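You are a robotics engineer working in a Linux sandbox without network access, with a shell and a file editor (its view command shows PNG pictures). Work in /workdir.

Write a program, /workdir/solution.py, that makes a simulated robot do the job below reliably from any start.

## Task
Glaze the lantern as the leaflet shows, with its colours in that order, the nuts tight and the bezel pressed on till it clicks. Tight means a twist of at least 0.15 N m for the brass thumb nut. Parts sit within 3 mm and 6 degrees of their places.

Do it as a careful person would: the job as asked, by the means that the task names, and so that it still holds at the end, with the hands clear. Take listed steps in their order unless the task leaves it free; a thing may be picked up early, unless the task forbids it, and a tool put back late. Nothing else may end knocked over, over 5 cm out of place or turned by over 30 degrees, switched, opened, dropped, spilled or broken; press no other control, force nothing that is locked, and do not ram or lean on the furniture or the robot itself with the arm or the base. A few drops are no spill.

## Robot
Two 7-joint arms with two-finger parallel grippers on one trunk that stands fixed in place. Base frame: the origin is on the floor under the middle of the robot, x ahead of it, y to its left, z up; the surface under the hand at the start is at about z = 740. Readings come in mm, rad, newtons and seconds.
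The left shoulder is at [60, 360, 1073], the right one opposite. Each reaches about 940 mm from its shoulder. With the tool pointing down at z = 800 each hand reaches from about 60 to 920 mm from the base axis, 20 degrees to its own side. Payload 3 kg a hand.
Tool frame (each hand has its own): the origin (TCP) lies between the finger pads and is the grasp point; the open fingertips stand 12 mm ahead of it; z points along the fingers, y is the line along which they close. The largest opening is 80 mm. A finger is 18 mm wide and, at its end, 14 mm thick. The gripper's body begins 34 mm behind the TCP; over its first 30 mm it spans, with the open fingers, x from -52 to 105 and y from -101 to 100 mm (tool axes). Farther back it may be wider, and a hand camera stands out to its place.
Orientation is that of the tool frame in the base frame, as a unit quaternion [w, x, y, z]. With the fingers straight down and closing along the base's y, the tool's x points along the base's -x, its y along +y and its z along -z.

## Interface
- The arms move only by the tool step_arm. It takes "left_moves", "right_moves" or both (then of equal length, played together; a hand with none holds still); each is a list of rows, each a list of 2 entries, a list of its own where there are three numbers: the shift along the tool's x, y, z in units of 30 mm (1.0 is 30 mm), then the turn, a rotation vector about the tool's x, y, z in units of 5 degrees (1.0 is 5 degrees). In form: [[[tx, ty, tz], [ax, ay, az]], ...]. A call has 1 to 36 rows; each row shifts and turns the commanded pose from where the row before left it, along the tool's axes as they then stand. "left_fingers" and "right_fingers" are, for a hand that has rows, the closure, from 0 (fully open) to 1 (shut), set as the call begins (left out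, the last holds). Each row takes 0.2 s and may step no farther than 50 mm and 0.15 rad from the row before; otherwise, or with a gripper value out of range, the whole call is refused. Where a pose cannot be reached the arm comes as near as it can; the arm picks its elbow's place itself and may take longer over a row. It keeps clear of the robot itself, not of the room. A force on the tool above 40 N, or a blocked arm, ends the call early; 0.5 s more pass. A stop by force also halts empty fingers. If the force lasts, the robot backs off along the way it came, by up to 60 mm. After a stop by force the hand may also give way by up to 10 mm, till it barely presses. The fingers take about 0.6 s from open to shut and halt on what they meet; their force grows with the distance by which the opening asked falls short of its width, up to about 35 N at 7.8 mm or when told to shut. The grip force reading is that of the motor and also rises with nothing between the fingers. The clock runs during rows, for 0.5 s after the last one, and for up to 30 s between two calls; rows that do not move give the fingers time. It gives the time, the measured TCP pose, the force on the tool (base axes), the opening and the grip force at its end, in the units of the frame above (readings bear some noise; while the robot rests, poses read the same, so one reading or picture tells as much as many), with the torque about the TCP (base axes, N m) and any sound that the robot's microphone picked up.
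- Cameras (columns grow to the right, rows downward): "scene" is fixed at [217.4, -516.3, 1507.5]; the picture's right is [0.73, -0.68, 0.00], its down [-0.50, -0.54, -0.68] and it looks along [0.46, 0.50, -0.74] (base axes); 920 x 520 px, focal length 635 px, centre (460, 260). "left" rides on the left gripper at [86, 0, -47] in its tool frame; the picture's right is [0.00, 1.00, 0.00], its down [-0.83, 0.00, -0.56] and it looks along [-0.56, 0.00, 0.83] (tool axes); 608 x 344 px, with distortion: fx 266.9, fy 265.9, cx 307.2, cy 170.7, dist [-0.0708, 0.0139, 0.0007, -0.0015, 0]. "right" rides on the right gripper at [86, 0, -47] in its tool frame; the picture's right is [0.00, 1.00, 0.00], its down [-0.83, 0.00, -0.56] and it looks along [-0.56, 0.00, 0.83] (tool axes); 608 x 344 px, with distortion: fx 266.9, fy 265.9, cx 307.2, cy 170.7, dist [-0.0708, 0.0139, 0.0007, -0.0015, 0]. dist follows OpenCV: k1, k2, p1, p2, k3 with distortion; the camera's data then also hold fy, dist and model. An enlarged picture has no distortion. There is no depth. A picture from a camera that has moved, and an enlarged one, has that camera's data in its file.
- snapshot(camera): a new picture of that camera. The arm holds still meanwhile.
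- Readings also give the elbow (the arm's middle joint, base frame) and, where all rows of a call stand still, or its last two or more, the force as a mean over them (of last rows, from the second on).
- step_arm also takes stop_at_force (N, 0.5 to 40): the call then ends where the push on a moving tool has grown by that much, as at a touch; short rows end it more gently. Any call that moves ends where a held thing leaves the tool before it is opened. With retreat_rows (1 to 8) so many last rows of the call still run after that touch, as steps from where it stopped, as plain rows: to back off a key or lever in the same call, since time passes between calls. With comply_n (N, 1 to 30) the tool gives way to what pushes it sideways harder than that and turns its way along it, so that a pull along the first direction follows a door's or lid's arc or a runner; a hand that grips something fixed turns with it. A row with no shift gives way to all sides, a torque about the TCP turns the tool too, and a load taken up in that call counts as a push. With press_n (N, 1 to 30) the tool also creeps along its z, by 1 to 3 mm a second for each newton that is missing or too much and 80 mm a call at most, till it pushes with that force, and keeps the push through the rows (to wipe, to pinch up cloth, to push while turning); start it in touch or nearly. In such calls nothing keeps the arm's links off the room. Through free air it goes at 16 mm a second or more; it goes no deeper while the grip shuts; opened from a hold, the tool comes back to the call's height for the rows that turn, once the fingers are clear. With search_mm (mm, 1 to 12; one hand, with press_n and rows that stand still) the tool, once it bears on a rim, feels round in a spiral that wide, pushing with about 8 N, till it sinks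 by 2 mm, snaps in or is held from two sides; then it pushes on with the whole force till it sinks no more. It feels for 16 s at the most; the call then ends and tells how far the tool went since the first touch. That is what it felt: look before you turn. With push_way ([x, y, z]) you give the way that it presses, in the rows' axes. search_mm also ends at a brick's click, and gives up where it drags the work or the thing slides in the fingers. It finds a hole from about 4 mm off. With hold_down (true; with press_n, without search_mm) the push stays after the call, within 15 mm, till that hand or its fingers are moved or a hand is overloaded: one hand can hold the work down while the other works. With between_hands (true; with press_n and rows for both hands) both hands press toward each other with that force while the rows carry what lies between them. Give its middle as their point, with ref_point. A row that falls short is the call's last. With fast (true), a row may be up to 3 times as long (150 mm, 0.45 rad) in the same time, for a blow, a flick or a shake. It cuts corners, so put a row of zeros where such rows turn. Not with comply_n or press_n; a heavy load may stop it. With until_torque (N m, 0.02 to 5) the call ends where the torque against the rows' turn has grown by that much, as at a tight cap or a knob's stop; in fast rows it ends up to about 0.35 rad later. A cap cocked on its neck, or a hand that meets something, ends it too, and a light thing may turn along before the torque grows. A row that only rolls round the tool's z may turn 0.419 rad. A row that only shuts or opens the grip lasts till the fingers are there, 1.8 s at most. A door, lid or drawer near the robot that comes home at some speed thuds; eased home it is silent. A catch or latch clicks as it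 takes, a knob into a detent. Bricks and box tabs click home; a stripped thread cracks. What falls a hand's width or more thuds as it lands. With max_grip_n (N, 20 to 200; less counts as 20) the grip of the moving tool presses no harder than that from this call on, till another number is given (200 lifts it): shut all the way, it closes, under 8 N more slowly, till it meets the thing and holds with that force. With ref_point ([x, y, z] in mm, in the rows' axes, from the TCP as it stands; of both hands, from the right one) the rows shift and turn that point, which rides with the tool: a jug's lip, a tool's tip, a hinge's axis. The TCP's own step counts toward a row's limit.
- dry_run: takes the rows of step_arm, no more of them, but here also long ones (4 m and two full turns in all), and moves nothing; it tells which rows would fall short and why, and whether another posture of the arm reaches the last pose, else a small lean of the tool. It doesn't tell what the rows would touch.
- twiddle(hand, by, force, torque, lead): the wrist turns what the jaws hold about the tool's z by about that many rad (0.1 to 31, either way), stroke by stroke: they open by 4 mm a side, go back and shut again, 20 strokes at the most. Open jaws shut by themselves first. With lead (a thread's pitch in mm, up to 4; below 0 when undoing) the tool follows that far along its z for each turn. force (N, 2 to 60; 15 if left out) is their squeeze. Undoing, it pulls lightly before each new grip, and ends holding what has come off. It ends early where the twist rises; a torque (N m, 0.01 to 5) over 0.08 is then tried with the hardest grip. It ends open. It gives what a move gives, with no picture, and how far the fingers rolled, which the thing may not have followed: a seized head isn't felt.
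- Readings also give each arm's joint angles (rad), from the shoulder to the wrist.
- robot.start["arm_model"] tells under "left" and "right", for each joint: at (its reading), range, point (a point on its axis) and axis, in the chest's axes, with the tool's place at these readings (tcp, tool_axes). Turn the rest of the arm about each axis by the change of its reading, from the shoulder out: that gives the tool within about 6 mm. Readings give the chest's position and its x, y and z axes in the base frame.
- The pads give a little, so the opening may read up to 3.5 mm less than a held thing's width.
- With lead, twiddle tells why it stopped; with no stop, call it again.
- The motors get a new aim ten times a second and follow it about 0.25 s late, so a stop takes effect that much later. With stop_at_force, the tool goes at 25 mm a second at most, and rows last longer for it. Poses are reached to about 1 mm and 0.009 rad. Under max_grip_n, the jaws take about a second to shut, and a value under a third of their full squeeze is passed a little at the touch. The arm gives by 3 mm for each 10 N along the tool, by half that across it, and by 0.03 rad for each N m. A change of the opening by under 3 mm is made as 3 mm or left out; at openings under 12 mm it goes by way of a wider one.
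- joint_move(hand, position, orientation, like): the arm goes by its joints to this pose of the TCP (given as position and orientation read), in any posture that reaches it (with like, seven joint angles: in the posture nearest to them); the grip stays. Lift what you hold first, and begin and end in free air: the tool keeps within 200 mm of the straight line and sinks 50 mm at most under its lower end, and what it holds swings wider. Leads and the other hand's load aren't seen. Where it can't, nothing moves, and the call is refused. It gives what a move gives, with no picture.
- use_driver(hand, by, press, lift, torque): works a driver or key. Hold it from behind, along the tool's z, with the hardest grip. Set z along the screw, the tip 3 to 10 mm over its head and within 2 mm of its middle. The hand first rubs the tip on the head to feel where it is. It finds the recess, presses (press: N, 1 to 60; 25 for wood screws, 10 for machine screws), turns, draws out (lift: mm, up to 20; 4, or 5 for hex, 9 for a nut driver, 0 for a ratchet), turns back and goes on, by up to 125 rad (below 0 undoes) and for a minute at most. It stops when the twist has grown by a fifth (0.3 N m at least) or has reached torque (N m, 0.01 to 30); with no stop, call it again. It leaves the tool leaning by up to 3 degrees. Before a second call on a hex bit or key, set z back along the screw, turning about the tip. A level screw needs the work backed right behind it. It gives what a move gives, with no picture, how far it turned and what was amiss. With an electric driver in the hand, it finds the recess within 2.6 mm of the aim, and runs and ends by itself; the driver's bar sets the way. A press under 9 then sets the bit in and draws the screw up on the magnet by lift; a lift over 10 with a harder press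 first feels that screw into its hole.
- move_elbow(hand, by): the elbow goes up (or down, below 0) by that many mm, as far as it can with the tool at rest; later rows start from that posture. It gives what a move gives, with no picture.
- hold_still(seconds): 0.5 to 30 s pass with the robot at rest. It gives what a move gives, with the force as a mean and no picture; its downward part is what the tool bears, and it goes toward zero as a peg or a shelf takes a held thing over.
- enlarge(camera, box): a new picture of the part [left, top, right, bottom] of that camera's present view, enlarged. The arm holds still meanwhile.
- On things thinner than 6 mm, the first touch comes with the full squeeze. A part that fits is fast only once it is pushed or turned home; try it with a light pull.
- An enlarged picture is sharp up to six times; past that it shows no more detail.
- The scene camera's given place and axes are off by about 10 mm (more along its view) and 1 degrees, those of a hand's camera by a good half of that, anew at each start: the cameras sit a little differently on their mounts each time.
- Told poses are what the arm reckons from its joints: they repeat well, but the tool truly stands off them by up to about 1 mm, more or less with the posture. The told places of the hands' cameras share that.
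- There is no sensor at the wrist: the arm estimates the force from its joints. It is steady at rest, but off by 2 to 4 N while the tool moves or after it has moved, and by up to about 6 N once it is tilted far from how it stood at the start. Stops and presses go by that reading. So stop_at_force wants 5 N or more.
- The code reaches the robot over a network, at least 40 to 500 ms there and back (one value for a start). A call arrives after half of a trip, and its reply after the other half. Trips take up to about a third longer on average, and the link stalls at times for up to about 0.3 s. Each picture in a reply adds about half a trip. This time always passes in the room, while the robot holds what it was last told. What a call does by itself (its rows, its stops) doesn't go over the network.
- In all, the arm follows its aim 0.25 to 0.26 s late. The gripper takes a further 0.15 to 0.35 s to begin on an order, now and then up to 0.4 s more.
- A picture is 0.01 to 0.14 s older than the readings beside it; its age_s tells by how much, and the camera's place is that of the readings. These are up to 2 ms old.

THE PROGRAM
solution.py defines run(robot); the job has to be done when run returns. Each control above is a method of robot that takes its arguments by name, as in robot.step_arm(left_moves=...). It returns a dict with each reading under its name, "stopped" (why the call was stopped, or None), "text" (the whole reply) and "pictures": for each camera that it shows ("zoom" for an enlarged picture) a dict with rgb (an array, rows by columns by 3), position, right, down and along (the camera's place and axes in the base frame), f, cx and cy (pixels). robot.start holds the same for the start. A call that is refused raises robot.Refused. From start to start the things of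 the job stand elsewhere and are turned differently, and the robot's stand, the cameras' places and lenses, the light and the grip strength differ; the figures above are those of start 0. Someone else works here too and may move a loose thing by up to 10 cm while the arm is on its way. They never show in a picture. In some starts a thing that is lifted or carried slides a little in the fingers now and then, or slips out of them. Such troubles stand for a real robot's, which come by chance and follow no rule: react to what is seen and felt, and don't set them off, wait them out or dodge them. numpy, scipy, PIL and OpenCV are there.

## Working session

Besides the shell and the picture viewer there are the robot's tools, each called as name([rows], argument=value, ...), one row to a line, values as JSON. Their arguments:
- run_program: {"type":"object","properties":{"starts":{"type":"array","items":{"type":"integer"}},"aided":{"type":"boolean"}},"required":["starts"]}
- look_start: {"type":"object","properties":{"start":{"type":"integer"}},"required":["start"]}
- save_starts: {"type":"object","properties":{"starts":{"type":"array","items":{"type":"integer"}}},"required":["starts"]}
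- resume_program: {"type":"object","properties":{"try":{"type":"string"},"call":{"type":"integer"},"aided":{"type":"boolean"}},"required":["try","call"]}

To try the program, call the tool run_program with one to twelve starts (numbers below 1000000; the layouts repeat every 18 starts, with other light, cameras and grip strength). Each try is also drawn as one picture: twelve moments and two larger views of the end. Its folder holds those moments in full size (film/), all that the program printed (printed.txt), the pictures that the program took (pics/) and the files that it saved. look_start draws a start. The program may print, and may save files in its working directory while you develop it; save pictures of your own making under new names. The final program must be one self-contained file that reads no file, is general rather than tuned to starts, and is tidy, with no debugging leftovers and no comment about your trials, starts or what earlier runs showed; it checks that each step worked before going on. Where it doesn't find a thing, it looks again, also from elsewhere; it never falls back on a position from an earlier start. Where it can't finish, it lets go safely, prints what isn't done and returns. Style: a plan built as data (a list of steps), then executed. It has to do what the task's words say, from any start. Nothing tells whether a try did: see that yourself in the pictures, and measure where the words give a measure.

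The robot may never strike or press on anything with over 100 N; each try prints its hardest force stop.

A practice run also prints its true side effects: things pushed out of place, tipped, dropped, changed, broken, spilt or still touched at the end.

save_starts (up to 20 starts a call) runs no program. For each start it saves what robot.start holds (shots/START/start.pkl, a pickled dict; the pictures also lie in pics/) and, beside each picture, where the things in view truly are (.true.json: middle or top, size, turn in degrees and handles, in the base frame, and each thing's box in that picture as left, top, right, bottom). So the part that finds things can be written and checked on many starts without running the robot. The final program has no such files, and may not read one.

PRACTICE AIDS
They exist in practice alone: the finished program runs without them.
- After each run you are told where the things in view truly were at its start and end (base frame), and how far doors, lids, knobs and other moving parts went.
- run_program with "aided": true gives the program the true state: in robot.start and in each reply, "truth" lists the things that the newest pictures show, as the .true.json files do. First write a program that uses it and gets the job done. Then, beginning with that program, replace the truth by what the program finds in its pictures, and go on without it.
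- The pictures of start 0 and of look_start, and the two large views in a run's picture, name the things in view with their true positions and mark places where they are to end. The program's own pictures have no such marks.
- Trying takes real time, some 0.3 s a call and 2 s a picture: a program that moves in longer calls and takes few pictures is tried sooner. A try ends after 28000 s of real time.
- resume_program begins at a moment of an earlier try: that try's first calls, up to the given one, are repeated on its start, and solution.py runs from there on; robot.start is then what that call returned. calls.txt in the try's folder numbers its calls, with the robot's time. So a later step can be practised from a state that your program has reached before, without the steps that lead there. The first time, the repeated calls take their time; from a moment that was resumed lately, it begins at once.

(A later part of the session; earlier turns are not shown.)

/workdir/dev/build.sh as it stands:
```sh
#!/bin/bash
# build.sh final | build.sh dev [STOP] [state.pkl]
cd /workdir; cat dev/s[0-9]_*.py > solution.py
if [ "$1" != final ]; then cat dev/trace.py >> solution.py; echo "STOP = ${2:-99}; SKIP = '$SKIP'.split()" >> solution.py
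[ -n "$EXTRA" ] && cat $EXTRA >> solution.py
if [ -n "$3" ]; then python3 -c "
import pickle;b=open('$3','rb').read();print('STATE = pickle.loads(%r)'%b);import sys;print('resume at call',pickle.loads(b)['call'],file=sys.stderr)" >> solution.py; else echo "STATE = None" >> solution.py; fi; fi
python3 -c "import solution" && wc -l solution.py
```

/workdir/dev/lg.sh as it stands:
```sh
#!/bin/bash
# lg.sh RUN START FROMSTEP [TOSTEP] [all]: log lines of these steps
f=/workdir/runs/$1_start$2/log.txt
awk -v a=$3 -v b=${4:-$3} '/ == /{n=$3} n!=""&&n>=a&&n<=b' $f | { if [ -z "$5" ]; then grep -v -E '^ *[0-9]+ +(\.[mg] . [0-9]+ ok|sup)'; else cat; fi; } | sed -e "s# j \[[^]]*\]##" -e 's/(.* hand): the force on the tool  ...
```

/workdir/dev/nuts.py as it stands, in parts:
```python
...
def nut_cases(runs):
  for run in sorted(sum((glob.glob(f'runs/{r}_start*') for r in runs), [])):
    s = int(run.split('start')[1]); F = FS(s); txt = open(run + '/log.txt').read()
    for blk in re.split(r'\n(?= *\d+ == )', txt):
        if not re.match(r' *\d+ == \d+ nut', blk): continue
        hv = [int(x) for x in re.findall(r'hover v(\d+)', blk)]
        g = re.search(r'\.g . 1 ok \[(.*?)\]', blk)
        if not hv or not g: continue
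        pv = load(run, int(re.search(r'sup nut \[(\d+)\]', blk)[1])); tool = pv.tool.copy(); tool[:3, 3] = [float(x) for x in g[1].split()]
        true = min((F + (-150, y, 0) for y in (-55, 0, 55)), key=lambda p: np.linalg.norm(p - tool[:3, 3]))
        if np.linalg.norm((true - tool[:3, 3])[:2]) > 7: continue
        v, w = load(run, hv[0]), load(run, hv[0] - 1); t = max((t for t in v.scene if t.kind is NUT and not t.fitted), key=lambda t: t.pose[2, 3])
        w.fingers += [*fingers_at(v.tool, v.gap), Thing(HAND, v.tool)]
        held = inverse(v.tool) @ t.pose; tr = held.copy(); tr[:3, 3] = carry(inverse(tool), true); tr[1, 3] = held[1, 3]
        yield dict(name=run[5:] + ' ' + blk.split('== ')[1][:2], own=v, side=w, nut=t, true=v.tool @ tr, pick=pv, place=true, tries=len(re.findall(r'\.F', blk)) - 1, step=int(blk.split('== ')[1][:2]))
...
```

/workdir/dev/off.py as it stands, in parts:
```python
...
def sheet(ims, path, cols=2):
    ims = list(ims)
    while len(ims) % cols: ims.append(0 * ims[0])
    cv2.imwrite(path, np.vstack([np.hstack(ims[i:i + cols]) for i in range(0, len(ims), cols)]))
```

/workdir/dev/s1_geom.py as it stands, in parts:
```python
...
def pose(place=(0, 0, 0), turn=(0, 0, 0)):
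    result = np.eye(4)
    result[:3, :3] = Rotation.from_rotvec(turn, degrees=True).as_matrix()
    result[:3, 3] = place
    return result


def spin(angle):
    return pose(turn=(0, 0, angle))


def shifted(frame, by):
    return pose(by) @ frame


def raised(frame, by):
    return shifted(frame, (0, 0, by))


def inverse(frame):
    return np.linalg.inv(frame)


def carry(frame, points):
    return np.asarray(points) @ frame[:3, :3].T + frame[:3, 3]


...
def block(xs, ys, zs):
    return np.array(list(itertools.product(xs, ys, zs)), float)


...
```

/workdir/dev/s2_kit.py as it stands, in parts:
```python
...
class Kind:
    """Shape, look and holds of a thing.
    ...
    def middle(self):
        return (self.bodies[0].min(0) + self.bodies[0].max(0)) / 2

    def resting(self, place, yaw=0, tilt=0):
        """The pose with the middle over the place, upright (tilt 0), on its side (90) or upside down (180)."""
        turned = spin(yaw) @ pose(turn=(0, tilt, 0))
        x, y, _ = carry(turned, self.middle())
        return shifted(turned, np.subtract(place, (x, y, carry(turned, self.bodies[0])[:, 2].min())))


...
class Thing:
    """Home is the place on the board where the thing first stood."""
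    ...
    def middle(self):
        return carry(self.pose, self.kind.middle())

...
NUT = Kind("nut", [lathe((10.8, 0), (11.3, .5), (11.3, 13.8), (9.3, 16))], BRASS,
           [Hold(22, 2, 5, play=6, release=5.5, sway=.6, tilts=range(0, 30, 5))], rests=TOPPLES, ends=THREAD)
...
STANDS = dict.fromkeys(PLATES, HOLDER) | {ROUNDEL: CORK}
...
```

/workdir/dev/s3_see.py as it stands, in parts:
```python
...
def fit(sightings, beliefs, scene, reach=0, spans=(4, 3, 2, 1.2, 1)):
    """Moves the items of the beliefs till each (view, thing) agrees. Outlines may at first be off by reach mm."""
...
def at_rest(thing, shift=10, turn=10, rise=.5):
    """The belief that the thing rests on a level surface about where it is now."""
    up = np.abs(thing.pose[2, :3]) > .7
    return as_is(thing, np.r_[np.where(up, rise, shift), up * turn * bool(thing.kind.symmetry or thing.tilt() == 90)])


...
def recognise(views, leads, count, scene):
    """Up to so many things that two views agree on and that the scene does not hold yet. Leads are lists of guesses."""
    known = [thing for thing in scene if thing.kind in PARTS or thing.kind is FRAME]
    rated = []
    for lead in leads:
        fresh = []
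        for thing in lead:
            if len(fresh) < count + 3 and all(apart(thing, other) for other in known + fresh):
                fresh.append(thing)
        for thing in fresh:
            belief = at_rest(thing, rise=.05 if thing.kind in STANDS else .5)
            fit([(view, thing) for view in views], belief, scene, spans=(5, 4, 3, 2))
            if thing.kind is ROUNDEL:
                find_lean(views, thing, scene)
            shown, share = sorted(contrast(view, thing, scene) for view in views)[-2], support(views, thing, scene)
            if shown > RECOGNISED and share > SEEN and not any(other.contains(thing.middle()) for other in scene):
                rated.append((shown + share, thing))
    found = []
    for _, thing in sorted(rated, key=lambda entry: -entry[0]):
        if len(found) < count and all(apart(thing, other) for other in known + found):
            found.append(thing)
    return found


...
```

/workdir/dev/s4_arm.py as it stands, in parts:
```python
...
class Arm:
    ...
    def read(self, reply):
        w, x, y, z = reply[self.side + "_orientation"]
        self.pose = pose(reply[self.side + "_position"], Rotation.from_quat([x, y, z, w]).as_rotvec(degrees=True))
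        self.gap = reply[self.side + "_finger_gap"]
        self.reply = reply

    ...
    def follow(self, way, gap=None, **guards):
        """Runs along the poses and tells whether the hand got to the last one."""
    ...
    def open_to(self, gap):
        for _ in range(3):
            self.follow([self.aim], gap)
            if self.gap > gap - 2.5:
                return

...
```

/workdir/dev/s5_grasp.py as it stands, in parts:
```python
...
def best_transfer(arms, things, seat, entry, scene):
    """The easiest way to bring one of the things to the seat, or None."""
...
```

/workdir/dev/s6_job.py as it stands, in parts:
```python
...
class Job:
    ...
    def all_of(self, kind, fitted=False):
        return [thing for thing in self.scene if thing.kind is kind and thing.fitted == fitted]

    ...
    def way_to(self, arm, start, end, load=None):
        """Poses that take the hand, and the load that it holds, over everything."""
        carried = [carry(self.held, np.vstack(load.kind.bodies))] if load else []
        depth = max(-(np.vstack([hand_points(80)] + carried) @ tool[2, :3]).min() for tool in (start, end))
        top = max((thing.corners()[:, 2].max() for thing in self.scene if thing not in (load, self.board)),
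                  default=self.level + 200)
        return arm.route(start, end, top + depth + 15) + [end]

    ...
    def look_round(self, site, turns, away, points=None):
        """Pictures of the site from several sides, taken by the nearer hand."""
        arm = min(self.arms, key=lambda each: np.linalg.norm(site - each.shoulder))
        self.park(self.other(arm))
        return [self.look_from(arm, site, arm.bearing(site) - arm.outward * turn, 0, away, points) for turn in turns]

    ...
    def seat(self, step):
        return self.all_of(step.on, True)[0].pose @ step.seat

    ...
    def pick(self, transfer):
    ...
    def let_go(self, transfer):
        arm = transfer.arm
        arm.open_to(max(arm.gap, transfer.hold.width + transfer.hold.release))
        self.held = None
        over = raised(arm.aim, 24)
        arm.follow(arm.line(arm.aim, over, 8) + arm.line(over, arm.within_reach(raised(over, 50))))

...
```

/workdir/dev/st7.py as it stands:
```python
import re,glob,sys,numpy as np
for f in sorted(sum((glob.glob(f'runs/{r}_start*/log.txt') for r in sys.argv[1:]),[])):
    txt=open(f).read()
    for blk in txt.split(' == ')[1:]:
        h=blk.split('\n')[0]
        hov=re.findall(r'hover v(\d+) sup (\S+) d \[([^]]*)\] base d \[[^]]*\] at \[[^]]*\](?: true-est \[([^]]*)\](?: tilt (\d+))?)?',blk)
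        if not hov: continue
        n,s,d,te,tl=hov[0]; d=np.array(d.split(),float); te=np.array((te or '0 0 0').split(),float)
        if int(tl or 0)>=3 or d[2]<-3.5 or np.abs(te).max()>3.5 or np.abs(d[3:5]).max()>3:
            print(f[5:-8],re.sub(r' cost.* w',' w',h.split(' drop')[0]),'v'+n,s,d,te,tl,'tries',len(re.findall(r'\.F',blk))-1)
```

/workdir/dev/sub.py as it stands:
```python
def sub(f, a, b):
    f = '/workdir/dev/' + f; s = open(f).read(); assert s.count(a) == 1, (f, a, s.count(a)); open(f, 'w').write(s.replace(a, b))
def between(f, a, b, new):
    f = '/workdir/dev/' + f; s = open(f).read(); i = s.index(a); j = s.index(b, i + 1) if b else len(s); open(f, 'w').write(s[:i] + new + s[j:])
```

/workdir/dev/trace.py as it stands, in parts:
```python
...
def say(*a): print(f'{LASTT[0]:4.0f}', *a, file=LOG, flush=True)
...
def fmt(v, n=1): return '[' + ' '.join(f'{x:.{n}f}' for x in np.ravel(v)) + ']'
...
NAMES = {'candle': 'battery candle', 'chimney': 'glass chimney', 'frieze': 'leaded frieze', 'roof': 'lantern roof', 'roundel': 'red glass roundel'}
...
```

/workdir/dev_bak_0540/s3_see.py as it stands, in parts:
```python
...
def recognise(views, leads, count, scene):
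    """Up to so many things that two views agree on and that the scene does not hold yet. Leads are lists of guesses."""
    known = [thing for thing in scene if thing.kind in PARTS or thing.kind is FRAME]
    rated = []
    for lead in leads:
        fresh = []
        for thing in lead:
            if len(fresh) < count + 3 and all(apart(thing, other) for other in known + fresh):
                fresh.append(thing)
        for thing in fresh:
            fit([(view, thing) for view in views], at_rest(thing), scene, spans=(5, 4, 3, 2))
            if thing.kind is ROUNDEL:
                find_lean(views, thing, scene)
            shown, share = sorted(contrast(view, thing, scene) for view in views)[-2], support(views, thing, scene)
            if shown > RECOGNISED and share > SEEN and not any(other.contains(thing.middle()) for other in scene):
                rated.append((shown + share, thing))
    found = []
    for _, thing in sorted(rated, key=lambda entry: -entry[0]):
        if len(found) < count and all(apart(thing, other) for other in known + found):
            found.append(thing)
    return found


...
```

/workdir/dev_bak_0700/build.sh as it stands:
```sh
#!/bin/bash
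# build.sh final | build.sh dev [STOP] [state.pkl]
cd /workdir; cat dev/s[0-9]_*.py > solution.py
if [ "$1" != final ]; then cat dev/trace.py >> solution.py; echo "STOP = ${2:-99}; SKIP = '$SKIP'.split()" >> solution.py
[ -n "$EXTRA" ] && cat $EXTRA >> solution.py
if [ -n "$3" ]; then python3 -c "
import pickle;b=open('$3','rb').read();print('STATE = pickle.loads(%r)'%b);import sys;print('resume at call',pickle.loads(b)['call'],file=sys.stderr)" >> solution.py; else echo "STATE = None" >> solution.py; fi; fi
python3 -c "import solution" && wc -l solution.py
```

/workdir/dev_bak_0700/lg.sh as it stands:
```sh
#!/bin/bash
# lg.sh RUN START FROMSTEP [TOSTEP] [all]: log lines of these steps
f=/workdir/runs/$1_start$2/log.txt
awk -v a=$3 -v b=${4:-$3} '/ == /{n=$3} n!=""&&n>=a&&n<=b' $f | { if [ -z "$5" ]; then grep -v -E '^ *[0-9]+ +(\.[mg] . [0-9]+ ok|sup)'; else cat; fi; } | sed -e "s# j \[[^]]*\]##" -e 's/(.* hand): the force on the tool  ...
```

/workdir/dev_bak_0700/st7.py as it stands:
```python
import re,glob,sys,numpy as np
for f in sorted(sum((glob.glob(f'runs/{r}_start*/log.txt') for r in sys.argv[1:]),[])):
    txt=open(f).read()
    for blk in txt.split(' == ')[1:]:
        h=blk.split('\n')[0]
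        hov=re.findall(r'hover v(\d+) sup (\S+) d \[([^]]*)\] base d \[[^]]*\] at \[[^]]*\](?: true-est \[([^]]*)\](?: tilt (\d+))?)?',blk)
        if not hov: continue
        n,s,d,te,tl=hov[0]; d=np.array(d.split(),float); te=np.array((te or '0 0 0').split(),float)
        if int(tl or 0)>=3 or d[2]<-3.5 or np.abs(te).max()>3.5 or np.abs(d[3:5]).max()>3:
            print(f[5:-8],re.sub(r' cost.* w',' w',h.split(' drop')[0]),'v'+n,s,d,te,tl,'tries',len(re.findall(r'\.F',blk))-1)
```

```bash
cd /workdir; python3 dev/st7.py 025; python3 dev/st3.py 025 | tail -14 | grep -v '^  '; dev/lg.sh 025 248 9 | head -14; dev/lg.sh 025 247 12 | head -24; python3 - <<'E'
import cv2,numpy as np,re
ims=[]
for s,ns in ((242,(39,40,41)),(246,(44,45,46))):
    ims.append(np.hstack([cv2.imread(f'/workdir/runs/025_start{s}/v{n:03d}.png')[:, :] for n in ns[:2]]))
cv2.imwrite('/tmp/a.png',np.vstack(ims)); print(ims[0].shape)
E
```

```text
025_start234 5 orange pane -0 right w3 tilt 20 v45 0.61 [ -0.5  -2.  -12.7  -0.8  -0.2   0.4] [ 0.3 -1.  -1.5]  tries 1
025_start234 7 blue pane 120 right w3 tilt 0 v61 0.70 [-0.3  8.   7.8 13.3 -0.2  0.1] [ 0.1 -1.7 -1.2] 14 tries 1
025_start235 8 frieze -0 right w3 tilt 30 v71 0.66 [-0.1  2.3  6.2  8.9 -0.5 -0.5] [ 0.8 -0.9 -0.2] 10 tries 1
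025_start237 7 blue pane 120 right w3 tilt 0 v63 0.22 [-0.6  1.4  8.8  0.7  0.1 -0.6] [ 4.4  1.5 -2.1] 14 tries 2
025_start245 8 frieze -0 right w3 tilt 30 v66 0.65 [-0.3  1.7  9.4  7.8  0.4 -0.2] [1.2 1.3 1. ] 9 tries 1
025_start245 9 frieze 60 left w3 tilt 15 v71 0.75 [-0.7  3.3 -5.2  0.  -0.  -0.7] [-0.2 -0.5 -0.9]  tries 1
025_start247 8 frieze -0 right w60 tilt 20 v70 0.48 [-2.1 -0.   3.4 -0.3  2.  -0.6] [-4.5  1.2  1.4]  tries 1
025_start250 5 orange pane -0 right w3 tilt 0 v51 0.73 [ -1.2  -9.9   7.1 -13.8   0.1  -0. ] [-1.2  0.1 -0.6] 14 tries 1
pane 72 rms t r z [0.87 0.72 0.87] mean [-0.05 -0.02 -0.68] tries [ 0 66  6]
frieze 60 rms t r z [0.71 0.87 0.66] mean [ 0.02 -0.11 -0.43] tries [ 0 53  6  0  0  0  1]
 470 == 9 frieze 60 left cost 4 w3 tilt 15 drop 0.0 stroke 0 from [-164 -126] call 225 wall 1830
 484 .F l 5 ok [606.0 -176.0 779.4] y-90 e [0.4 0.2 -0.8] 0.3 F [-0 1 -3] Tz 0.37 Tt 0.35 gap 21.1 
 487 pick d [-0.8 -0.1 0.0 0.0 -0.0 0.0] true-est [-0.6 1.9 3.4]
 487 MISS ON PURPOSE
 494 hover v79 sup 0.77 d [-0.6 -1.1 4.5 -0.1 0.0 -0.6] base d [1.1 1.8 1.4 0.2] at [771.2 -49.4 760.7 0.1] true-est [-0.8 -0.3 -1.3]
 500 .F l 11 NO [797.7 4.6 895.2] y-29 e [0.4 -0.3 34.2] 0.3 F [-2 -2 -4] Tz 0.23 Tt 0.14 gap 2.6 row 7 
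 512 .F l 9 NO [605.0 -177.6 788.5] y-89 e [-0.0 -0.1 14.5] 0.3 F [-1 -1 -2] Tz 0.22 Tt 0.19 gap 2.6 row 7 
 515 LOST the frieze does not go in
 522 elbow l [0.6 0.2 -0.9 2.0 0.2 1.0 -0.5] [0.6 0.2 -0.9 2.0 0.2 1.0 -0.5] [0.4 -0.6 0.0]
 532 found frieze wall 1918 [-160 -121]7/0.91/0.57
 532 == 9 frieze 60 left cost 4 w3 tilt 15 drop 0.0 stroke 0 from [-160 -121] call 253 wall 1918
 546 pick d [-5.8 -0.0 0.0 0.0 0.0 -6.0] true-est [-0.7 -2.9 8.4] tilt 10
 550 LOST the frieze is not where it was
 557 elbow l [0.6 0.2 -1.0 2.0 0.2 1.0 -0.5] [0.6 0.2 -1.0 2.0 0.2 1.0 -0.5] [0.2 -0.1 -0.2]
 518 == 12 frieze -120 right cost 2 w3 tilt 0 drop 0.0 stroke 0 from [-66 -287] call 266 wall 1870
 527 .F r 5 ok [721.3 -354.5 778.2] y90 e [0.8 -0.2 -0.6] 0.3 F [-1 -2 1] Tz 0.20 Tt 0.20 gap 21.5 
 529 pick d [-1.6 0.5 0.0 -0.0 0.0 0.5] true-est [-0.5 -0.7 4.5]
 529 MISS ON PURPOSE
 535 hover v94 sup 0.76 d [0.2 -1.7 4.4 -0.8 -0.0 0.4] base d [-0.2 0.3 -0.2 0.1] at [787.5 -67.3 759.5 0.6] true-est [-0.8 0.5 0.1]
 539 .F r 11 NO [760.7 -119.1 894.5] y150 e [-0.3 3.0 34.4] 0.4 F [-0 -1 -1] Tz 0.10 Tt 0.10 gap 2.5 row 6 
 548 elbow l [0.6 0.2 -1.0 2.0 0.2 1.0 -0.5] [-0.3 0.1 -0.1 2.0 0.0 1.0 -0.4] [0.5 0.1 -0.3]
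 553 .F r 9 NO [721.7 -353.0 787.4] y90 e [1.4 0.1 14.4] 0.4 F [-1 -1 -0] Tz 0.03 Tt 0.03 gap 2.5 row 7 
 556 LOST the frieze does not go in
 566 found frieze wall 1938 [-87 -292]-0/0.63/0.34
 566 == 12 frieze -120 right cost 2 w3 tilt 0 drop 0.0 stroke 0 from [-65 -198] call 292 wall 1939
 576 .F r 5 ok [720.3 -265.0 778.8] y91 e [-0.0 -0.3 0.0] 0.3 F [-1 -2 1] Tz 0.07 Tt 0.07 gap 21.0 
 578 pick d [-2.0 0.1 0.0 -0.0 0.0 0.8] true-est [-0.3 -0.3 4.5]
 586 hover v100 sup 0.79 d [0.1 -1.1 3.9 0.2 0.0 1.2] base d [0.1 -0.2 -0.0 0.0] at [787.5 -67.5 759.5 0.6] true-est [-0.8 0.9 0.7]
 592 .F r 12 ok [756.8 -120.0 863.1] y150 e [-0.1 -0.0 1.8] 0.4 F [-0 -2 5] Tz 0.07 Tt 0.07 gap 2.5 
 595 check v102 sup 0.70 d [0.2 -0.0 -0.1 0.0 0.0 -0.1] base d [0.1 0.0 0.1 -0.1] at [787.6 -67.5 759.6 0.5] true-est [-0.9 0.1 0.6]
(346, 1216, 3)
```

View /tmp/a.png

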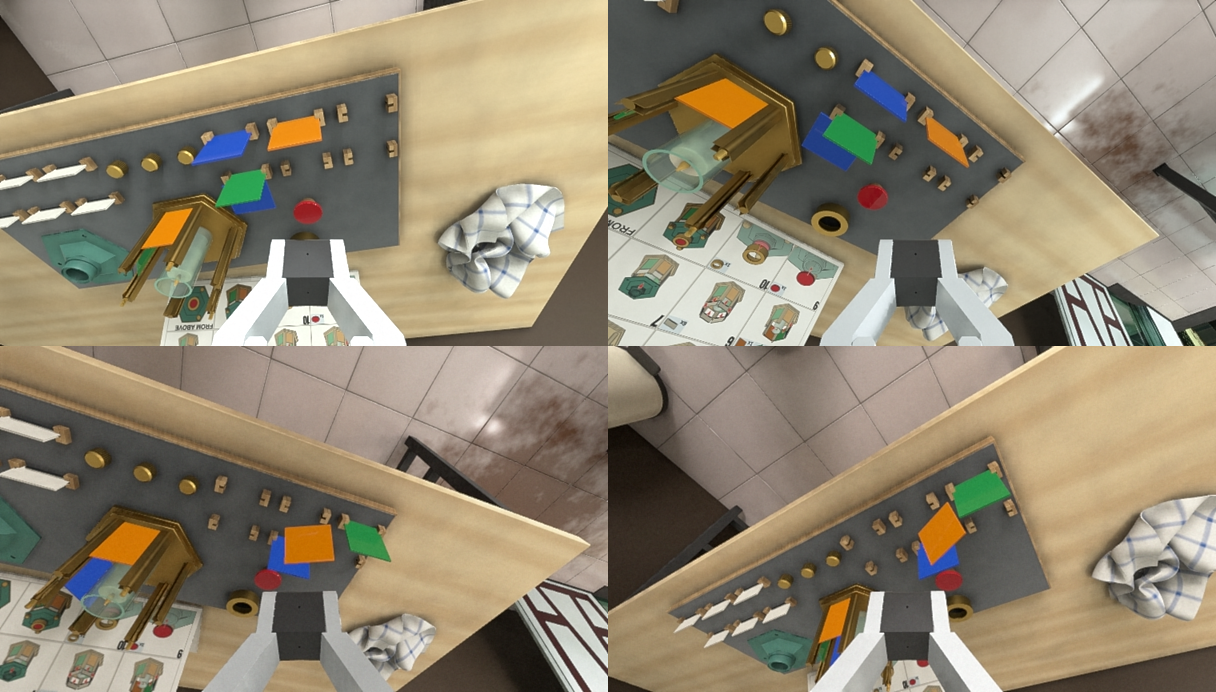

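```bash
cd /workdir; python3 - <<'E'
exec(open('dev/sub.py').read())
sub('s3_see.py','''            belief = at_rest(thing, rise=.05 if thing.kind in STANDS else .5)
            fit([(view, thing) for view in views], belief, scene, spans=(5, 4, 3, 2))''','''            fit([(view, thing) for view in views], at_rest(thing), scene, spans=(5, 4, 3, 2))''')
sub('s2_kit.py','''        x, y, _ = carry(turned, self.middle())
        return shifted(turned, np.subtract(place, (x, y, carry(turned, self.bodies[0])[:, 2].min())))''','''        x, y, _ = carry(turned, self.middle())
        return shifted(turned, np.subtract(place, (x, y, carry(turned, np.vstack(self.bodies))[:, 2].min())))''')
E
cat > dev/x4.py <<'E'
# exercise: let plates fall on purpose and photograph how they land
def EXTRA(robot):
    global RNG; RNG = np.random.default_rng(int(robot.start['pictures']['left']['rgb'].sum()) % 100000)
    k = 2 + 3 * RNG.integers(2); FULL[:] = [FULL[2 + (k + i) % 6] for i in range(3)] + [FULL[i] for i in 8 + RNG.permutation(6)[:3]]
def drop(s, b, step, rows=None):
    arm = b.arm; end = raised(s.seat(step) @ spin(b.placing.turn) @ inverse(s.held), step.entry + 14)
    way = s.way_to(arm, arm.aim, end, b.thing); k = rows if rows is not None else RNG.choice([-1, 0, 0, 1, 1, 2, 3, 4])
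    if k < 0: arm.open_to(9)
    else:
        if k: arm.follow(way[:k])
        arm.follow(way[k:k + 3], 9)
    say(' DROP', b.thing.kind.name, k); s.let_go(b)
def do(s, step, later):
    things = [s.all_of(step.kind)[RNG.integers(len(s.all_of(step.kind)))]]
    b = best_transfer(s.arms, things, s.seat(step), step.entry, s.scene) or best_transfer(s.arms, s.all_of(step.kind), s.seat(step), step.entry, s.scene)
    if not b: return
    try: s.pick(b)
    except Lost: s.let_go(b)
    else: drop(s, b, step)
    s.scene.remove(b.thing); site = np.array([*b.thing.middle()[:2], s.level + 20]); first = NPIC[0] + 1
    s.look_round(site, (-40, 10, 60, 100), 340)
    n = NAMES.get(step.kind.name, step.kind.name.replace(' ', ' lantern '))
    c = [x for x in TRUTH[0] if x['name'] == n and min(np.linalg.norm(x['centre'] - t.middle()) for t in s.all_of(step.kind) + [FAR]) > 7 and all(np.linalg.norm(np.subtract(x['centre'], p)) > 7 for p in DONE)]
    say(' FELL', step.kind.name, first, 'from', fmt(b.thing.middle() - s.frame.pose[:3, 3], 0), [(fmt(x['centre'] - s.frame.pose[:3, 3], 0), x['yaw'], x['tilt'], x['size'], x['foot_top_z']) for x in c])
    if c:
        p = np.array(c[0]['centre']); DONE.append(p); s.look_round(p, (150, 45, -60), 230, p + block((-45, 45), (-45, 45), (-10, 30)))
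DONE = []; FAR = Thing(NUT, pose())
Job.do = do
E
EXTRA=dev/x4.py dev/build.sh dev
```

```text
1613 solution.py
```

run_program(starts=[252,254,257,260,263,264,255,262], aided=true)

```text
start 252: the program ran to its end; ended at 395 s after 203 calls; force stops 0; side effects: none; picture: runs/026_start252/film.png
truly, at the start (base frame, mm): battery candle middle [750.0, 200.0, 805.0], turned 0.0 degrees; glass chimney middle [842.0, 180.0, 807.0], turned 0.0 degrees; orange lantern pane middle [670.0, 205.0, 795.0], turned -90.0 degrees; leaded frieze middle [670.0, -405.0, 775.0], turned -90.0 degrees; green lantern pane middle [670.0, 25.0, 795.0], turned -90.0 degrees; leaded frieze middle [670.0, -225.0, 775.0], turned -90.0 degrees; blue lantern pane middle [670.0, 115.0, 795.0], turned -90.0 degrees; leaded frieze middle [670.0, -315.0, 775.0], turned -90.0 degrees; orange lantern pane middle [605.0, 115.0, 795.0], turned -90.0 degrees; leaded frieze middle [605.0, -315.0, 775.0], turned -90.0 degrees; green lantern pane middle [605.0, 205.0, 795.0], turned -90.0 degrees; leaded frieze middle [605.0, -405.0, 775.0], turned -90.0 degrees; blue lantern pane middle [605.0, 25.0, 795.0], turned -90.0 degrees; leaded frieze middle [605.0, -225.0, 775.0], turned -90.0 degrees; lantern roof middle [798.0, -345.0, 779.0], turned -90.0 degrees; red glass roundel middle [750.0, 100.0, 780.0], turned 0.0 degrees
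truly, at the end (base frame, mm): battery candle middle [750.0, 200.0, 805.0], turned 0.0 degrees; glass chimney middle [842.0, 180.0, 807.0], turned 0.0 degrees; orange lantern pane middle [670.0, 205.0, 795.0], turned -90.0 degrees; leaded frieze middle [670.0, -405.0, 775.0], turned -90.0 degrees; green lantern pane middle [671.0, 25.0, 795.0], turned -90.0 degrees; leaded frieze middle [670.0, -225.0, 775.0], turned -90.0 degrees; blue lantern pane middle [670.0, 115.0, 795.0], turned -90.0 degrees; leaded frieze middle [670.0, -315.0, 775.0], turned -90.0 degrees; orange lantern pane middle [573.0, 98.0, 763.0], turned -70.0 degrees; leaded frieze middle [609.0, -316.0, 780.0], turned -82.0 degrees; green lantern pane middle [649.0, 275.0, 754.0], turned 15.0 degrees; leaded frieze middle [639.0, -365.0, 775.0], turned -100.0 degrees; blue lantern pane middle [636.0, 25.0, 786.0], turned -90.0 degrees; leaded frieze middle [623.0, -199.0, 775.0], turned -98.0 degrees; lantern roof middle [798.0, -345.0, 779.0], turned -90.0 degrees; red glass roundel middle [750.0, 100.0, 780.0], turned 0.0 degrees
The lantern is glazed.

start 254: the program ran to its end; ended at 353 s after 195 calls; force stops 0; side effects: none; picture: runs/026_start254/film.png
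truly, at the start (base frame, mm): battery candle middle [750.0, 150.0, 805.0], turned 0.0 degrees; glass chimney middle [842.0, 130.0, 807.0], turned 0.0 degrees; orange lantern pane middle [670.0, 155.0, 795.0], turned -90.0 degrees; leaded frieze middle [670.0, -455.0, 775.0], turned -90.0 degrees; green lantern pane middle [670.0, -25.0, 795.0], turned -90.0 degrees; leaded frieze middle [670.0, -275.0, 775.0], turned -90.0 degrees; blue lantern pane middle [670.0, 65.0, 795.0], turned -90.0 degrees; leaded frieze middle [670.0, -365.0, 775.0], turned -90.0 degrees; orange lantern pane middle [605.0, 65.0, 795.0], turned -90.0 degrees; leaded frieze middle [605.0, -365.0, 775.0], turned -90.0 degrees; green lantern pane middle [605.0, 155.0, 795.0], turned -90.0 degrees; leaded frieze middle [605.0, -455.0, 775.0], turned -90.0 degrees; blue lantern pane middle [605.0, -25.0, 795.0], turned -90.0 degrees; leaded frieze middle [605.0, -275.0, 775.0], turned -90.0 degrees; lantern roof middle [798.0, -395.0, 779.0], turned -90.0 degrees; red glass roundel middle [750.0, 50.0, 780.0], turned 0.0 degrees
truly, at the end (base frame, mm): battery candle middle [750.0, 150.0, 805.0], turned 0.0 degrees; glass chimney middle [842.0, 130.0, 807.0], turned 0.0 degrees; orange lantern pane middle [639.0, 153.0, 786.0], turned -90.0 degrees; leaded frieze middle [684.0, -352.0, 775.0], turned -89.0 degrees; green lantern pane middle [670.0, -25.0, 795.0], turned -90.0 degrees; leaded frieze middle [670.0, -275.0, 775.0], turned -90.0 degrees; blue lantern pane middle [728.0, 10.0, 775.0], turned -93.0 degrees; leaded frieze middle [670.0, -365.0, 775.0], turned -90.0 degrees; orange lantern pane middle [605.0, 65.0, 795.0], turned -90.0 degrees; leaded frieze middle [620.0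, -357.0, 775.0], turned -94.0 degrees; green lantern pane middle [604.0, 155.0, 795.0], turned -90.0 degrees; leaded frieze middle [605.0, -455.0, 775.0], turned -90.0 degrees; blue lantern pane middle [605.0, -25.0, 795.0], turned -90.0 degrees; leaded frieze middle [605.0, -275.0, 780.0], turned -91.0 degrees; lantern roof middle [798.0, -395.0, 779.0], turned -90.0 degrees; red glass roundel middle [752.0, 50.0, 780.0], turned -5.0 degrees
The lantern is glazed.

start 257: the program ran to its end; ended at 386 s after 183 calls; force stops 0; side effects: none; picture: runs/026_start257/film.png
truly, at the start (base frame, mm): battery candle middle [750.0, 100.0, 805.0], turned 0.0 degrees; glass chimney middle [842.0, 80.0, 807.0], turned 0.0 degrees; orange lantern pane middle [670.0, 105.0, 795.0], turned -90.0 degrees; leaded frieze middle [670.0, -505.0, 775.0], turned -90.0 degrees; green lantern pane middle [670.0, -75.0, 795.0], turned -90.0 degrees; leaded frieze middle [670.0, -325.0, 775.0], turned -90.0 degrees; blue lantern pane middle [670.0, 15.0, 795.0], turned -90.0 degrees; leaded frieze middle [670.0, -415.0, 775.0], turned -90.0 degrees; orange lantern pane middle [605.0, 15.0, 795.0], turned -90.0 degrees; leaded frieze middle [605.0, -415.0, 775.0], turned -90.0 degrees; green lantern pane middle [605.0, 105.0, 795.0], turned -90.0 degrees; leaded frieze middle [605.0, -505.0, 775.0], turned -90.0 degrees; blue lantern pane middle [605.0, -75.0, 795.0], turned -90.0 degrees; leaded frieze middle [605.0, -325.0, 775.0], turned -90.0 degrees; lantern roof middle [798.0, -445.0, 779.0], turned -90.0 degrees; red glass roundel middle [750.0, 0.0, 780.0], turned 0.0 degrees
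truly, at the end (base frame, mm): battery candle middle [750.0, 100.0, 805.0], turned 0.0 degrees; glass chimney middle [842.0, 80.0, 807.0], turned 0.0 degrees; orange lantern pane middle [670.0, 105.0, 795.0], turned -90.0 degrees; leaded frieze middle [670.0, -505.0, 775.0], turned -90.0 degrees; green lantern pane middle [639.0, -74.0, 786.0], turned -90.0 degrees; leaded frieze middle [664.0, -325.0, 781.0], turned -90.0 degrees; blue lantern pane middle [639.0, 16.0, 786.0], turned -90.0 degrees; leaded frieze middle [670.0, -416.0, 775.0], turned -90.0 degrees; orange lantern pane middle [604.0, 15.0, 795.0], turned -90.0 degrees; leaded frieze middle [602.0, -417.0, 780.0], turned -84.0 degrees; green lantern pane middle [605.0, 105.0, 795.0], turned -90.0 degrees; leaded frieze middle [605.0, -505.0, 775.0], turned -90.0 degrees; blue lantern pane middle [604.0, -75.0, 795.0], turned -90.0 degrees; leaded frieze middle [605.0, -325.0, 775.0], turned -90.0 degrees; lantern roof middle [798.0, -445.0, 779.0], turned -90.0 degrees; red glass roundel middle [750.0, 0.0, 780.0], turned 0.0 degrees
The lantern is glazed.

start 260: the program ran to its end; ended at 398 s after 181 calls; force stops 0; side effects: none; picture: runs/026_start260/film.png
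truly, at the start (base frame, mm): battery candle middle [750.0, 50.0, 805.0], turned 0.0 degrees; glass chimney middle [842.0, 30.0, 807.0], turned 0.0 degrees; orange lantern pane middle [670.0, 55.0, 795.0], turned -90.0 degrees; leaded frieze middle [670.0, -555.0, 775.0], turned -90.0 degrees; green lantern pane middle [670.0, -125.0, 795.0], turned -90.0 degrees; leaded frieze middle [670.0, -375.0, 775.0], turned -90.0 degrees; blue lantern pane middle [670.0, -35.0, 795.0], turned -90.0 degrees; leaded frieze middle [670.0, -465.0, 775.0], turned -90.0 degrees; orange lantern pane middle [605.0, -35.0, 795.0], turned -90.0 degrees; leaded frieze middle [605.0, -465.0, 775.0], turned -90.0 degrees; green lantern pane middle [605.0, 55.0, 795.0], turned -90.0 degrees; leaded frieze middle [605.0, -555.0, 775.0], turned -90.0 degrees; blue lantern pane middle [605.0, -125.0, 795.0], turned -90.0 degrees; leaded frieze middle [605.0, -375.0, 775.0], turned -90.0 degrees; lantern roof middle [798.0, -495.0, 779.0], turned -90.0 degrees; red glass roundel middle [750.0, -50.0, 780.0], turned 0.0 degrees
truly, at the end (base frame, mm): battery candle middle [750.0, 50.0, 805.0], turned 0.0 degrees; glass chimney middle [842.0, 30.0, 807.0], turned 0.0 degrees; orange lantern pane middle [670.0, 55.0, 795.0], turned -90.0 degrees; leaded frieze middle [670.0, -558.0, 780.0], turned -90.0 degrees; green lantern pane middle [670.0, -125.0, 795.0], turned -90.0 degrees; leaded frieze middle [670.0, -375.0, 775.0], turned -90.0 degrees; blue lantern pane middle [670.0, -35.0, 795.0], turned -90.0 degrees; leaded frieze middle [670.0, -465.0, 775.0], turned -90.0 degrees; orange lantern pane middle [612.0, -124.0, 790.0], turned 0.0 degrees; leaded frieze middle [605.0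, -465.0, 775.0], turned -90.0 degrees; green lantern pane middle [559.0, 63.0, 757.0], turned -97.0 degrees; leaded frieze middle [624.0, -562.0, 768.0], turned -93.0 degrees; blue lantern pane middle [604.0, -130.0, 801.0], turned -89.0 degrees; leaded frieze middle [605.0, -376.0, 775.0], turned -90.0 degrees; lantern roof middle [798.0, -495.0, 779.0], turned -90.0 degrees; red glass roundel middle [750.0, -50.0, 780.0], turned 0.0 degrees
The lantern is glazed.

start 263: the program ran to its end; ended at 417 s after 191 calls; force stops 0; side effects: none; picture: runs/026_start263/film.png
truly, at the start (base frame, mm): battery candle middle [750.0, 250.0, 805.0], turned 0.0 degrees; glass chimney middle [842.0, 230.0, 807.0], turned 0.0 degrees; orange lantern pane middle [670.0, 255.0, 795.0], turned -90.0 degrees; leaded frieze middle [670.0, -355.0, 775.0], turned -90.0 degrees; green lantern pane middle [670.0, 75.0, 795.0], turned -90.0 degrees; leaded frieze middle [670.0, -175.0, 775.0], turned -90.0 degrees; blue lantern pane middle [670.0, 165.0, 795.0], turned -90.0 degrees; leaded frieze middle [670.0, -265.0, 775.0], turned -90.0 degrees; orange lantern pane middle [605.0, 165.0, 795.0], turned -90.0 degrees; leaded frieze middle [605.0, -265.0, 775.0], turned -90.0 degrees; green lantern pane middle [605.0, 255.0, 795.0], turned -90.0 degrees; leaded frieze middle [605.0, -355.0, 775.0], turned -90.0 degrees; blue lantern pane middle [605.0, 75.0, 795.0], turned -90.0 degrees; leaded frieze middle [605.0, -175.0, 775.0], turned -90.0 degrees; lantern roof middle [798.0, -295.0, 779.0], turned -90.0 degrees; red glass roundel middle [750.0, 150.0, 780.0], turned 0.0 degrees
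truly, at the end (base frame, mm): battery candle middle [750.0, 250.0, 805.0], turned 0.0 degrees; glass chimney middle [842.0, 230.0, 807.0], turned 0.0 degrees; orange lantern pane middle [733.0, 188.0, 777.0], turned -104.0 degrees; leaded frieze middle [706.0, -284.0, 775.0], turned -90.0 degrees; green lantern pane middle [670.0, 75.0, 795.0], turned -90.0 degrees; leaded frieze middle [676.0, -82.0, 762.0], turned -89.0 degrees; blue lantern pane middle [734.0, 99.0, 761.0], turned -104.0 degrees; leaded frieze middle [670.0, -265.0, 775.0], turned -90.0 degrees; orange lantern pane middle [605.0, 165.0, 795.0], turned -90.0 degrees; leaded frieze middle [579.0, -263.0, 762.0], turned -92.0 degrees; green lantern pane middle [605.0, 261.0, 801.0], turned -90.0 degrees; leaded frieze middle [605.0, -355.0, 775.0], turned -90.0 degrees; blue lantern pane middle [605.0, 75.0, 795.0], turned -90.0 degrees; leaded frieze middle [605.0, -175.0, 775.0], turned -90.0 degrees; lantern roof middle [798.0, -295.0, 779.0], turned -90.0 degrees; red glass roundel middle [752.0, 152.0, 781.0], turned -1.0 degrees
The lantern is glazed.

start 264: the program ran to its end; ended at 337 s after 185 calls; force stops 0; side effects: none; picture: runs/026_start264/film.png
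truly, at the start (base frame, mm): battery candle middle [750.0, 250.0, 805.0], turned 0.0 degrees; glass chimney middle [842.0, 230.0, 807.0], turned 0.0 degrees; orange lantern pane middle [670.0, 255.0, 795.0], turned -90.0 degrees; leaded frieze middle [670.0, -355.0, 775.0], turned -90.0 degrees; green lantern pane middle [670.0, 75.0, 795.0], turned -90.0 degrees; leaded frieze middle [670.0, -175.0, 775.0], turned -90.0 degrees; blue lantern pane middle [670.0, 165.0, 795.0], turned -90.0 degrees; leaded frieze middle [670.0, -265.0, 775.0], turned -90.0 degrees; orange lantern pane middle [605.0, 165.0, 795.0], turned -90.0 degrees; leaded frieze middle [605.0, -265.0, 775.0], turned -90.0 degrees; green lantern pane middle [605.0, 255.0, 795.0], turned -90.0 degrees; leaded frieze middle [605.0, -355.0, 775.0], turned -90.0 degrees; blue lantern pane middle [605.0, 75.0, 795.0], turned -90.0 degrees; leaded frieze middle [605.0, -175.0, 775.0], turned -90.0 degrees; lantern roof middle [798.0, -295.0, 779.0], turned -90.0 degrees; red glass roundel middle [750.0, 150.0, 780.0], turned 0.0 degrees
truly, at the end (base frame, mm): battery candle middle [750.0, 250.0, 805.0], turned 0.0 degrees; glass chimney middle [842.0, 230.0, 807.0], turned 0.0 degrees; orange lantern pane middle [670.0, 255.0, 795.0], turned -90.0 degrees; leaded frieze middle [682.0, -429.0, 765.0], turned 96.0 degrees; green lantern pane middle [715.0, 75.0, 761.0], turned -90.0 degrees; leaded frieze middle [670.0, -175.0, 775.0], turned -90.0 degrees; blue lantern pane middle [671.0, 165.0, 795.0], turned -90.0 degrees; leaded frieze middle [670.0, -265.0, 775.0], turned -90.0 degrees; orange lantern pane middle [627.0, 161.0, 782.0], turned -116.0 degrees; leaded frieze middle [591.0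, -264.0, 768.0], turned -90.0 degrees; green lantern pane middle [605.0, 255.0, 795.0], turned -90.0 degrees; leaded frieze middle [605.0, -355.0, 775.0], turned -90.0 degrees; blue lantern pane middle [637.0, 73.0, 775.0], turned -92.0 degrees; leaded frieze middle [608.0, -175.0, 784.0], turned -90.0 degrees; lantern roof middle [798.0, -295.0, 779.0], turned -90.0 degrees; red glass roundel middle [750.0, 150.0, 780.0], turned 0.0 degrees
The lantern is glazed.

start 255: the program ran to its end; ended at 405 s after 191 calls; force stops 0; side effects: none; picture: runs/026_start255/film.png
truly, at the start (base frame, mm): battery candle middle [750.0, 150.0, 805.0], turned 0.0 degrees; glass chimney middle [842.0, 130.0, 807.0], turned 0.0 degrees; orange lantern pane middle [670.0, 155.0, 795.0], turned -90.0 degrees; leaded frieze middle [670.0, -455.0, 775.0], turned -90.0 degrees; green lantern pane middle [670.0, -25.0, 795.0], turned -90.0 degrees; leaded frieze middle [670.0, -275.0, 775.0], turned -90.0 degrees; blue lantern pane middle [670.0, 65.0, 795.0], turned -90.0 degrees; leaded frieze middle [670.0, -365.0, 775.0], turned -90.0 degrees; orange lantern pane middle [605.0, 65.0, 795.0], turned -90.0 degrees; leaded frieze middle [605.0, -365.0, 775.0], turned -90.0 degrees; green lantern pane middle [605.0, 155.0, 795.0], turned -90.0 degrees; leaded frieze middle [605.0, -455.0, 775.0], turned -90.0 degrees; blue lantern pane middle [605.0, -25.0, 795.0], turned -90.0 degrees; leaded frieze middle [605.0, -275.0, 775.0], turned -90.0 degrees; lantern roof middle [798.0, -395.0, 779.0], turned -90.0 degrees; red glass roundel middle [750.0, 50.0, 780.0], turned 0.0 degrees
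truly, at the end (base frame, mm): battery candle middle [750.0, 150.0, 805.0], turned 0.0 degrees; glass chimney middle [842.0, 130.0, 807.0], turned 0.0 degrees; orange lantern pane middle [704.0, 183.0, 769.0], turned -7.0 degrees; leaded frieze middle [759.0, -320.0, 764.0], turned 14.0 degrees; green lantern pane middle [670.0, -25.0, 795.0], turned -90.0 degrees; leaded frieze middle [692.0, -246.0, 775.0], turned -81.0 degrees; blue lantern pane middle [639.0, 65.0, 786.0], turned -90.0 degrees; leaded frieze middle [670.0, -365.0, 775.0], turned -90.0 degrees; orange lantern pane middle [604.0, 65.0, 795.0], turned -90.0 degrees; leaded frieze middle [589.0, -366.0, 768.0], turned -88.0 degrees; green lantern pane middle [605.0, 155.0, 795.0], turned -90.0 degrees; leaded frieze middle [605.0, -455.0, 775.0], turned -90.0 degrees; blue lantern pane middle [605.0, -25.0, 795.0], turned -90.0 degrees; leaded frieze middle [605.0, -275.0, 775.0], turned -90.0 degrees; lantern roof middle [798.0, -395.0, 779.0], turned -90.0 degrees; red glass roundel middle [750.0, 50.0, 780.0], turned 0.0 degrees
The lantern is glazed.

start 262: the program ran to its end; ended at 347 s after 193 calls; force stops 0; side effects: none; picture: runs/026_start262/film.png
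truly, at the start (base frame, mm): battery candle middle [750.0, 100.0, 805.0], turned 0.0 degrees; glass chimney middle [842.0, 80.0, 807.0], turned 0.0 degrees; orange lantern pane middle [670.0, 105.0, 795.0], turned -90.0 degrees; leaded frieze middle [670.0, -505.0, 775.0], turned -90.0 degrees; green lantern pane middle [670.0, -75.0, 795.0], turned -90.0 degrees; leaded frieze middle [670.0, -325.0, 775.0], turned -90.0 degrees; blue lantern pane middle [670.0, 15.0, 795.0], turned -90.0 degrees; leaded frieze middle [670.0, -415.0, 775.0], turned -90.0 degrees; orange lantern pane middle [605.0, 15.0, 795.0], turned -90.0 degrees; leaded frieze middle [605.0, -415.0, 775.0], turned -90.0 degrees; green lantern pane middle [605.0, 105.0, 795.0], turned -90.0 degrees; leaded frieze middle [605.0, -505.0, 775.0], turned -90.0 degrees; blue lantern pane middle [605.0, -75.0, 795.0], turned -90.0 degrees; leaded frieze middle [605.0, -325.0, 775.0], turned -90.0 degrees; lantern roof middle [798.0, -445.0, 779.0], turned -90.0 degrees; red glass roundel middle [750.0, 0.0, 780.0], turned 0.0 degrees
truly, at the end (base frame, mm): battery candle middle [750.0, 100.0, 805.0], turned 0.0 degrees; glass chimney middle [842.0, 80.0, 807.0], turned 0.0 degrees; orange lantern pane middle [670.0, 105.0, 795.0], turned -90.0 degrees; leaded frieze middle [670.0, -505.0, 775.0], turned -90.0 degrees; green lantern pane middle [670.0, -75.0, 795.0], turned -90.0 degrees; leaded frieze middle [670.0, -325.0, 775.0], turned -90.0 degrees; blue lantern pane middle [670.0, 15.0, 795.0], turned -90.0 degrees; leaded frieze middle [675.0, -405.0, 781.0], turned -98.0 degrees; orange lantern pane middle [608.0, 16.0, 809.0], turned -90.0 degrees; leaded frieze middle [605.0, -415.0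, 775.0], turned -90.0 degrees; green lantern pane middle [605.0, 105.0, 795.0], turned -90.0 degrees; leaded frieze middle [598.0, -505.0, 770.0], turned -90.0 degrees; blue lantern pane middle [604.0, -104.0, 775.0], turned -50.0 degrees; leaded frieze middle [616.0, -326.0, 770.0], turned -86.0 degrees; lantern roof middle [798.0, -445.0, 779.0], turned -90.0 degrees; red glass roundel middle [750.0, 0.0, 780.0], turned 0.0 degrees
The lantern is glazed.
```

```bash
cd /workdir
for f in runs/026_start*/log.txt; do echo "# ${f:14:3}"; grep -E 'DROP|FELL' $f | sed -e 's/^ *[0-9]* *//' -e "s/'//g" -e 's/\.0//g' -e 's/, \[[0-9, ]*\], \[/, [/g' | paste - - | awk -F'\t' '{n=split($1,a," "); print a[n], $2}' | sed 's/FELL //'; done
python3 - <<'E'
exec(open('/workdir/dev/nuts.py').read())
ims=[]
for run in sorted(glob.glob('/workdir/runs/026_start*')):
    for m in re.finditer(r'FELL .*? (\d+) from.*\] \[(.*)\]\n',open(run+'/log.txt').read()):
        if not m[2]: continue
        im=cv2.imread(f'{run}/v{int(m[1])+5:03d}.png')[:344,132:476]; im=cv2.resize(im,(190,190),interpolation=cv2.INTER_AREA); cv2.putText(im,f'{run[-3:]} {m[1]}',(2,12),0,.45,(0,255,255)); ims.append(im)
sheet(ims,'/tmp/a.png',8); print(len(ims))
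E
```

```text
# 252
1 blue pane 19 from [-166 125 35] [([-134 125 26], -90, 71, [773, 798])]
2 orange pane 27 from [-166 216 35] [([-197 198 4], -70, 116, [741, 786])]
2 green pane 35 from [-166 305 35] [([-121 375 -6], 15, 107, [740, 767])]
4 frieze 43 from [-166 -305 17] [([-131 -265 15], -100, 0, [760, 790])]
3 frieze 51 from [-166 -125 17] [([-147 -99 15], -98, 0, [760, 790])]
1 frieze 59 from [-166 -215 17] [([-161 -216 20], -82, 10, [760, 800])]
# 254
3 blue pane 19 from [-100 215 35] [([-43 161 15], -91, 85, [760, 791])]
0 orange pane 27 from [-100 306 35] [([-131 303 26], -90, 72, [773, 799])]
830])] DROP frieze 2
790])] DROP frieze 4
790])] DROP frieze -1
800])] 
# 255
0 blue pane 19 from [-101 214 35] [([-132 215 26], -90, 71, [773, 798])]
3 orange pane 27 from [-101 304 35] [([-67 333 9], -6, 90, [760, 778])]
0 green pane 35 from [-101 124 35] [([-101 125 35], -90, 0, [760, 830])]
1 frieze 43 from [-166 -215 17] [([-182 -216 8], -88, 113, [759, 777])]
4 frieze 51 from [-101 -306 17] [([-12 -170 4], 14, 87, [760, 768])]
3 frieze 59 from [-101 -125 17] [([-79 -96 15], -81, 0, [760, 790])]
# 257
0 blue pane 19 from [-101 215 35] [([-131 216 26], -90, 71, [773, 798])]
0 orange pane 27 from [-101 305 35] [([-100 305 35], -90, 0, [760, 830])]
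0 green pane 35 from [-101 125 34] [([-131 126 26], -90, 71, [773, 798])]
0 frieze 43 from [-166 -216 17] [([-168 -217 20], -84, 9, [760, 799])]
0 frieze 51 from [-101 -216 17] [([-100 -216 15], -90, 0, [760, 790])]
1 frieze 59 from [-101 -125 17] [([-106 -125 21], -90, 28, [767, 796])]
# 260
0 blue pane 19 from [-166 125 35] [([-165 120 41], -90, 14, [760, 842])]
3 orange pane 27 from [-166 214 35] [([-158 126 30], 0, 90, [760, 819])]
0 green pane 35 from [-166 305 35] [([-211 313 -3], -98, 113, [740, 774])]
0 frieze 43 from [-166 -126 17] [([-165 -126 15], -90, 0, [760, 790])]
1 frieze 51 from [-166 -306 17] [([-146 -312 8], -93, 90, [759, 777])]
0 frieze 59 from [-101 -305 17] [([-100 -308 20], -90, 10, [760, 800])]
# 262
3 blue pane 19 from [-165 125 35] [([-166 96 15], -50, 90, [774, 777])]
2 orange pane 27 from [-165 214 35] [([-162 216 49], -90, 0, [774, 844])]
-1 green pane 35 from [-165 304 35] [([-165 305 35], -90, 0, [760, 830])]
3 frieze 43 from [-100 -216 17] [([-95 -204 21], -98, 13, [760, 802])]
1 frieze 51 from [-165 -126 17] [([-154 -126 10], -86, 90, [768, 773])]
2 frieze 59 from [-165 -306 17] [([-172 -305 10], -90, 90, [768, 773])]
# 263
3 blue pane 19 from [-100 216 35] [([-36 150 2], -104, 90, [760, 763])]
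4 orange pane 27 from [-100 306 35] [([-37 239 18], -104, 81, [760, 795])]
-1 green pane 35 from [-164 304 35] [([-165 312 42], -90, 14, [760, 842])]
2 frieze 43 from [-165 -215 17] [([-191 -212 3], -92, 93, [758, 766])]
4 frieze 51 from [-100 -304 17] [([-64 -233 16], -90, 0, [760, 790])]
4 frieze 59 from [-100 -125 18] [([-94 -31 3], -89, 93, [759, 766])]
# 264
0 blue pane 19 from [-164 125 35] [([-134 124 25], -90, 72, [773, 799])]
0 orange pane 27 from [-164 216 35] [([-143 211 21], -116, 75, [767, 797])]
-1 green pane 35 from [-97 124 35] [([-55 125 0], -90, 90, [760, 763])]
3 frieze 43 from [-99 -306 18] [([-88 -379 4], 96, 158, [740, 790])]
0 frieze 51 from [-164 -217 18] [([-179 -214 7], -90, 116, [759, 777])]
1 frieze 59 from [-164 -127 18] [([-162 -125 23], -90, 0, [769, 799])]
48
```

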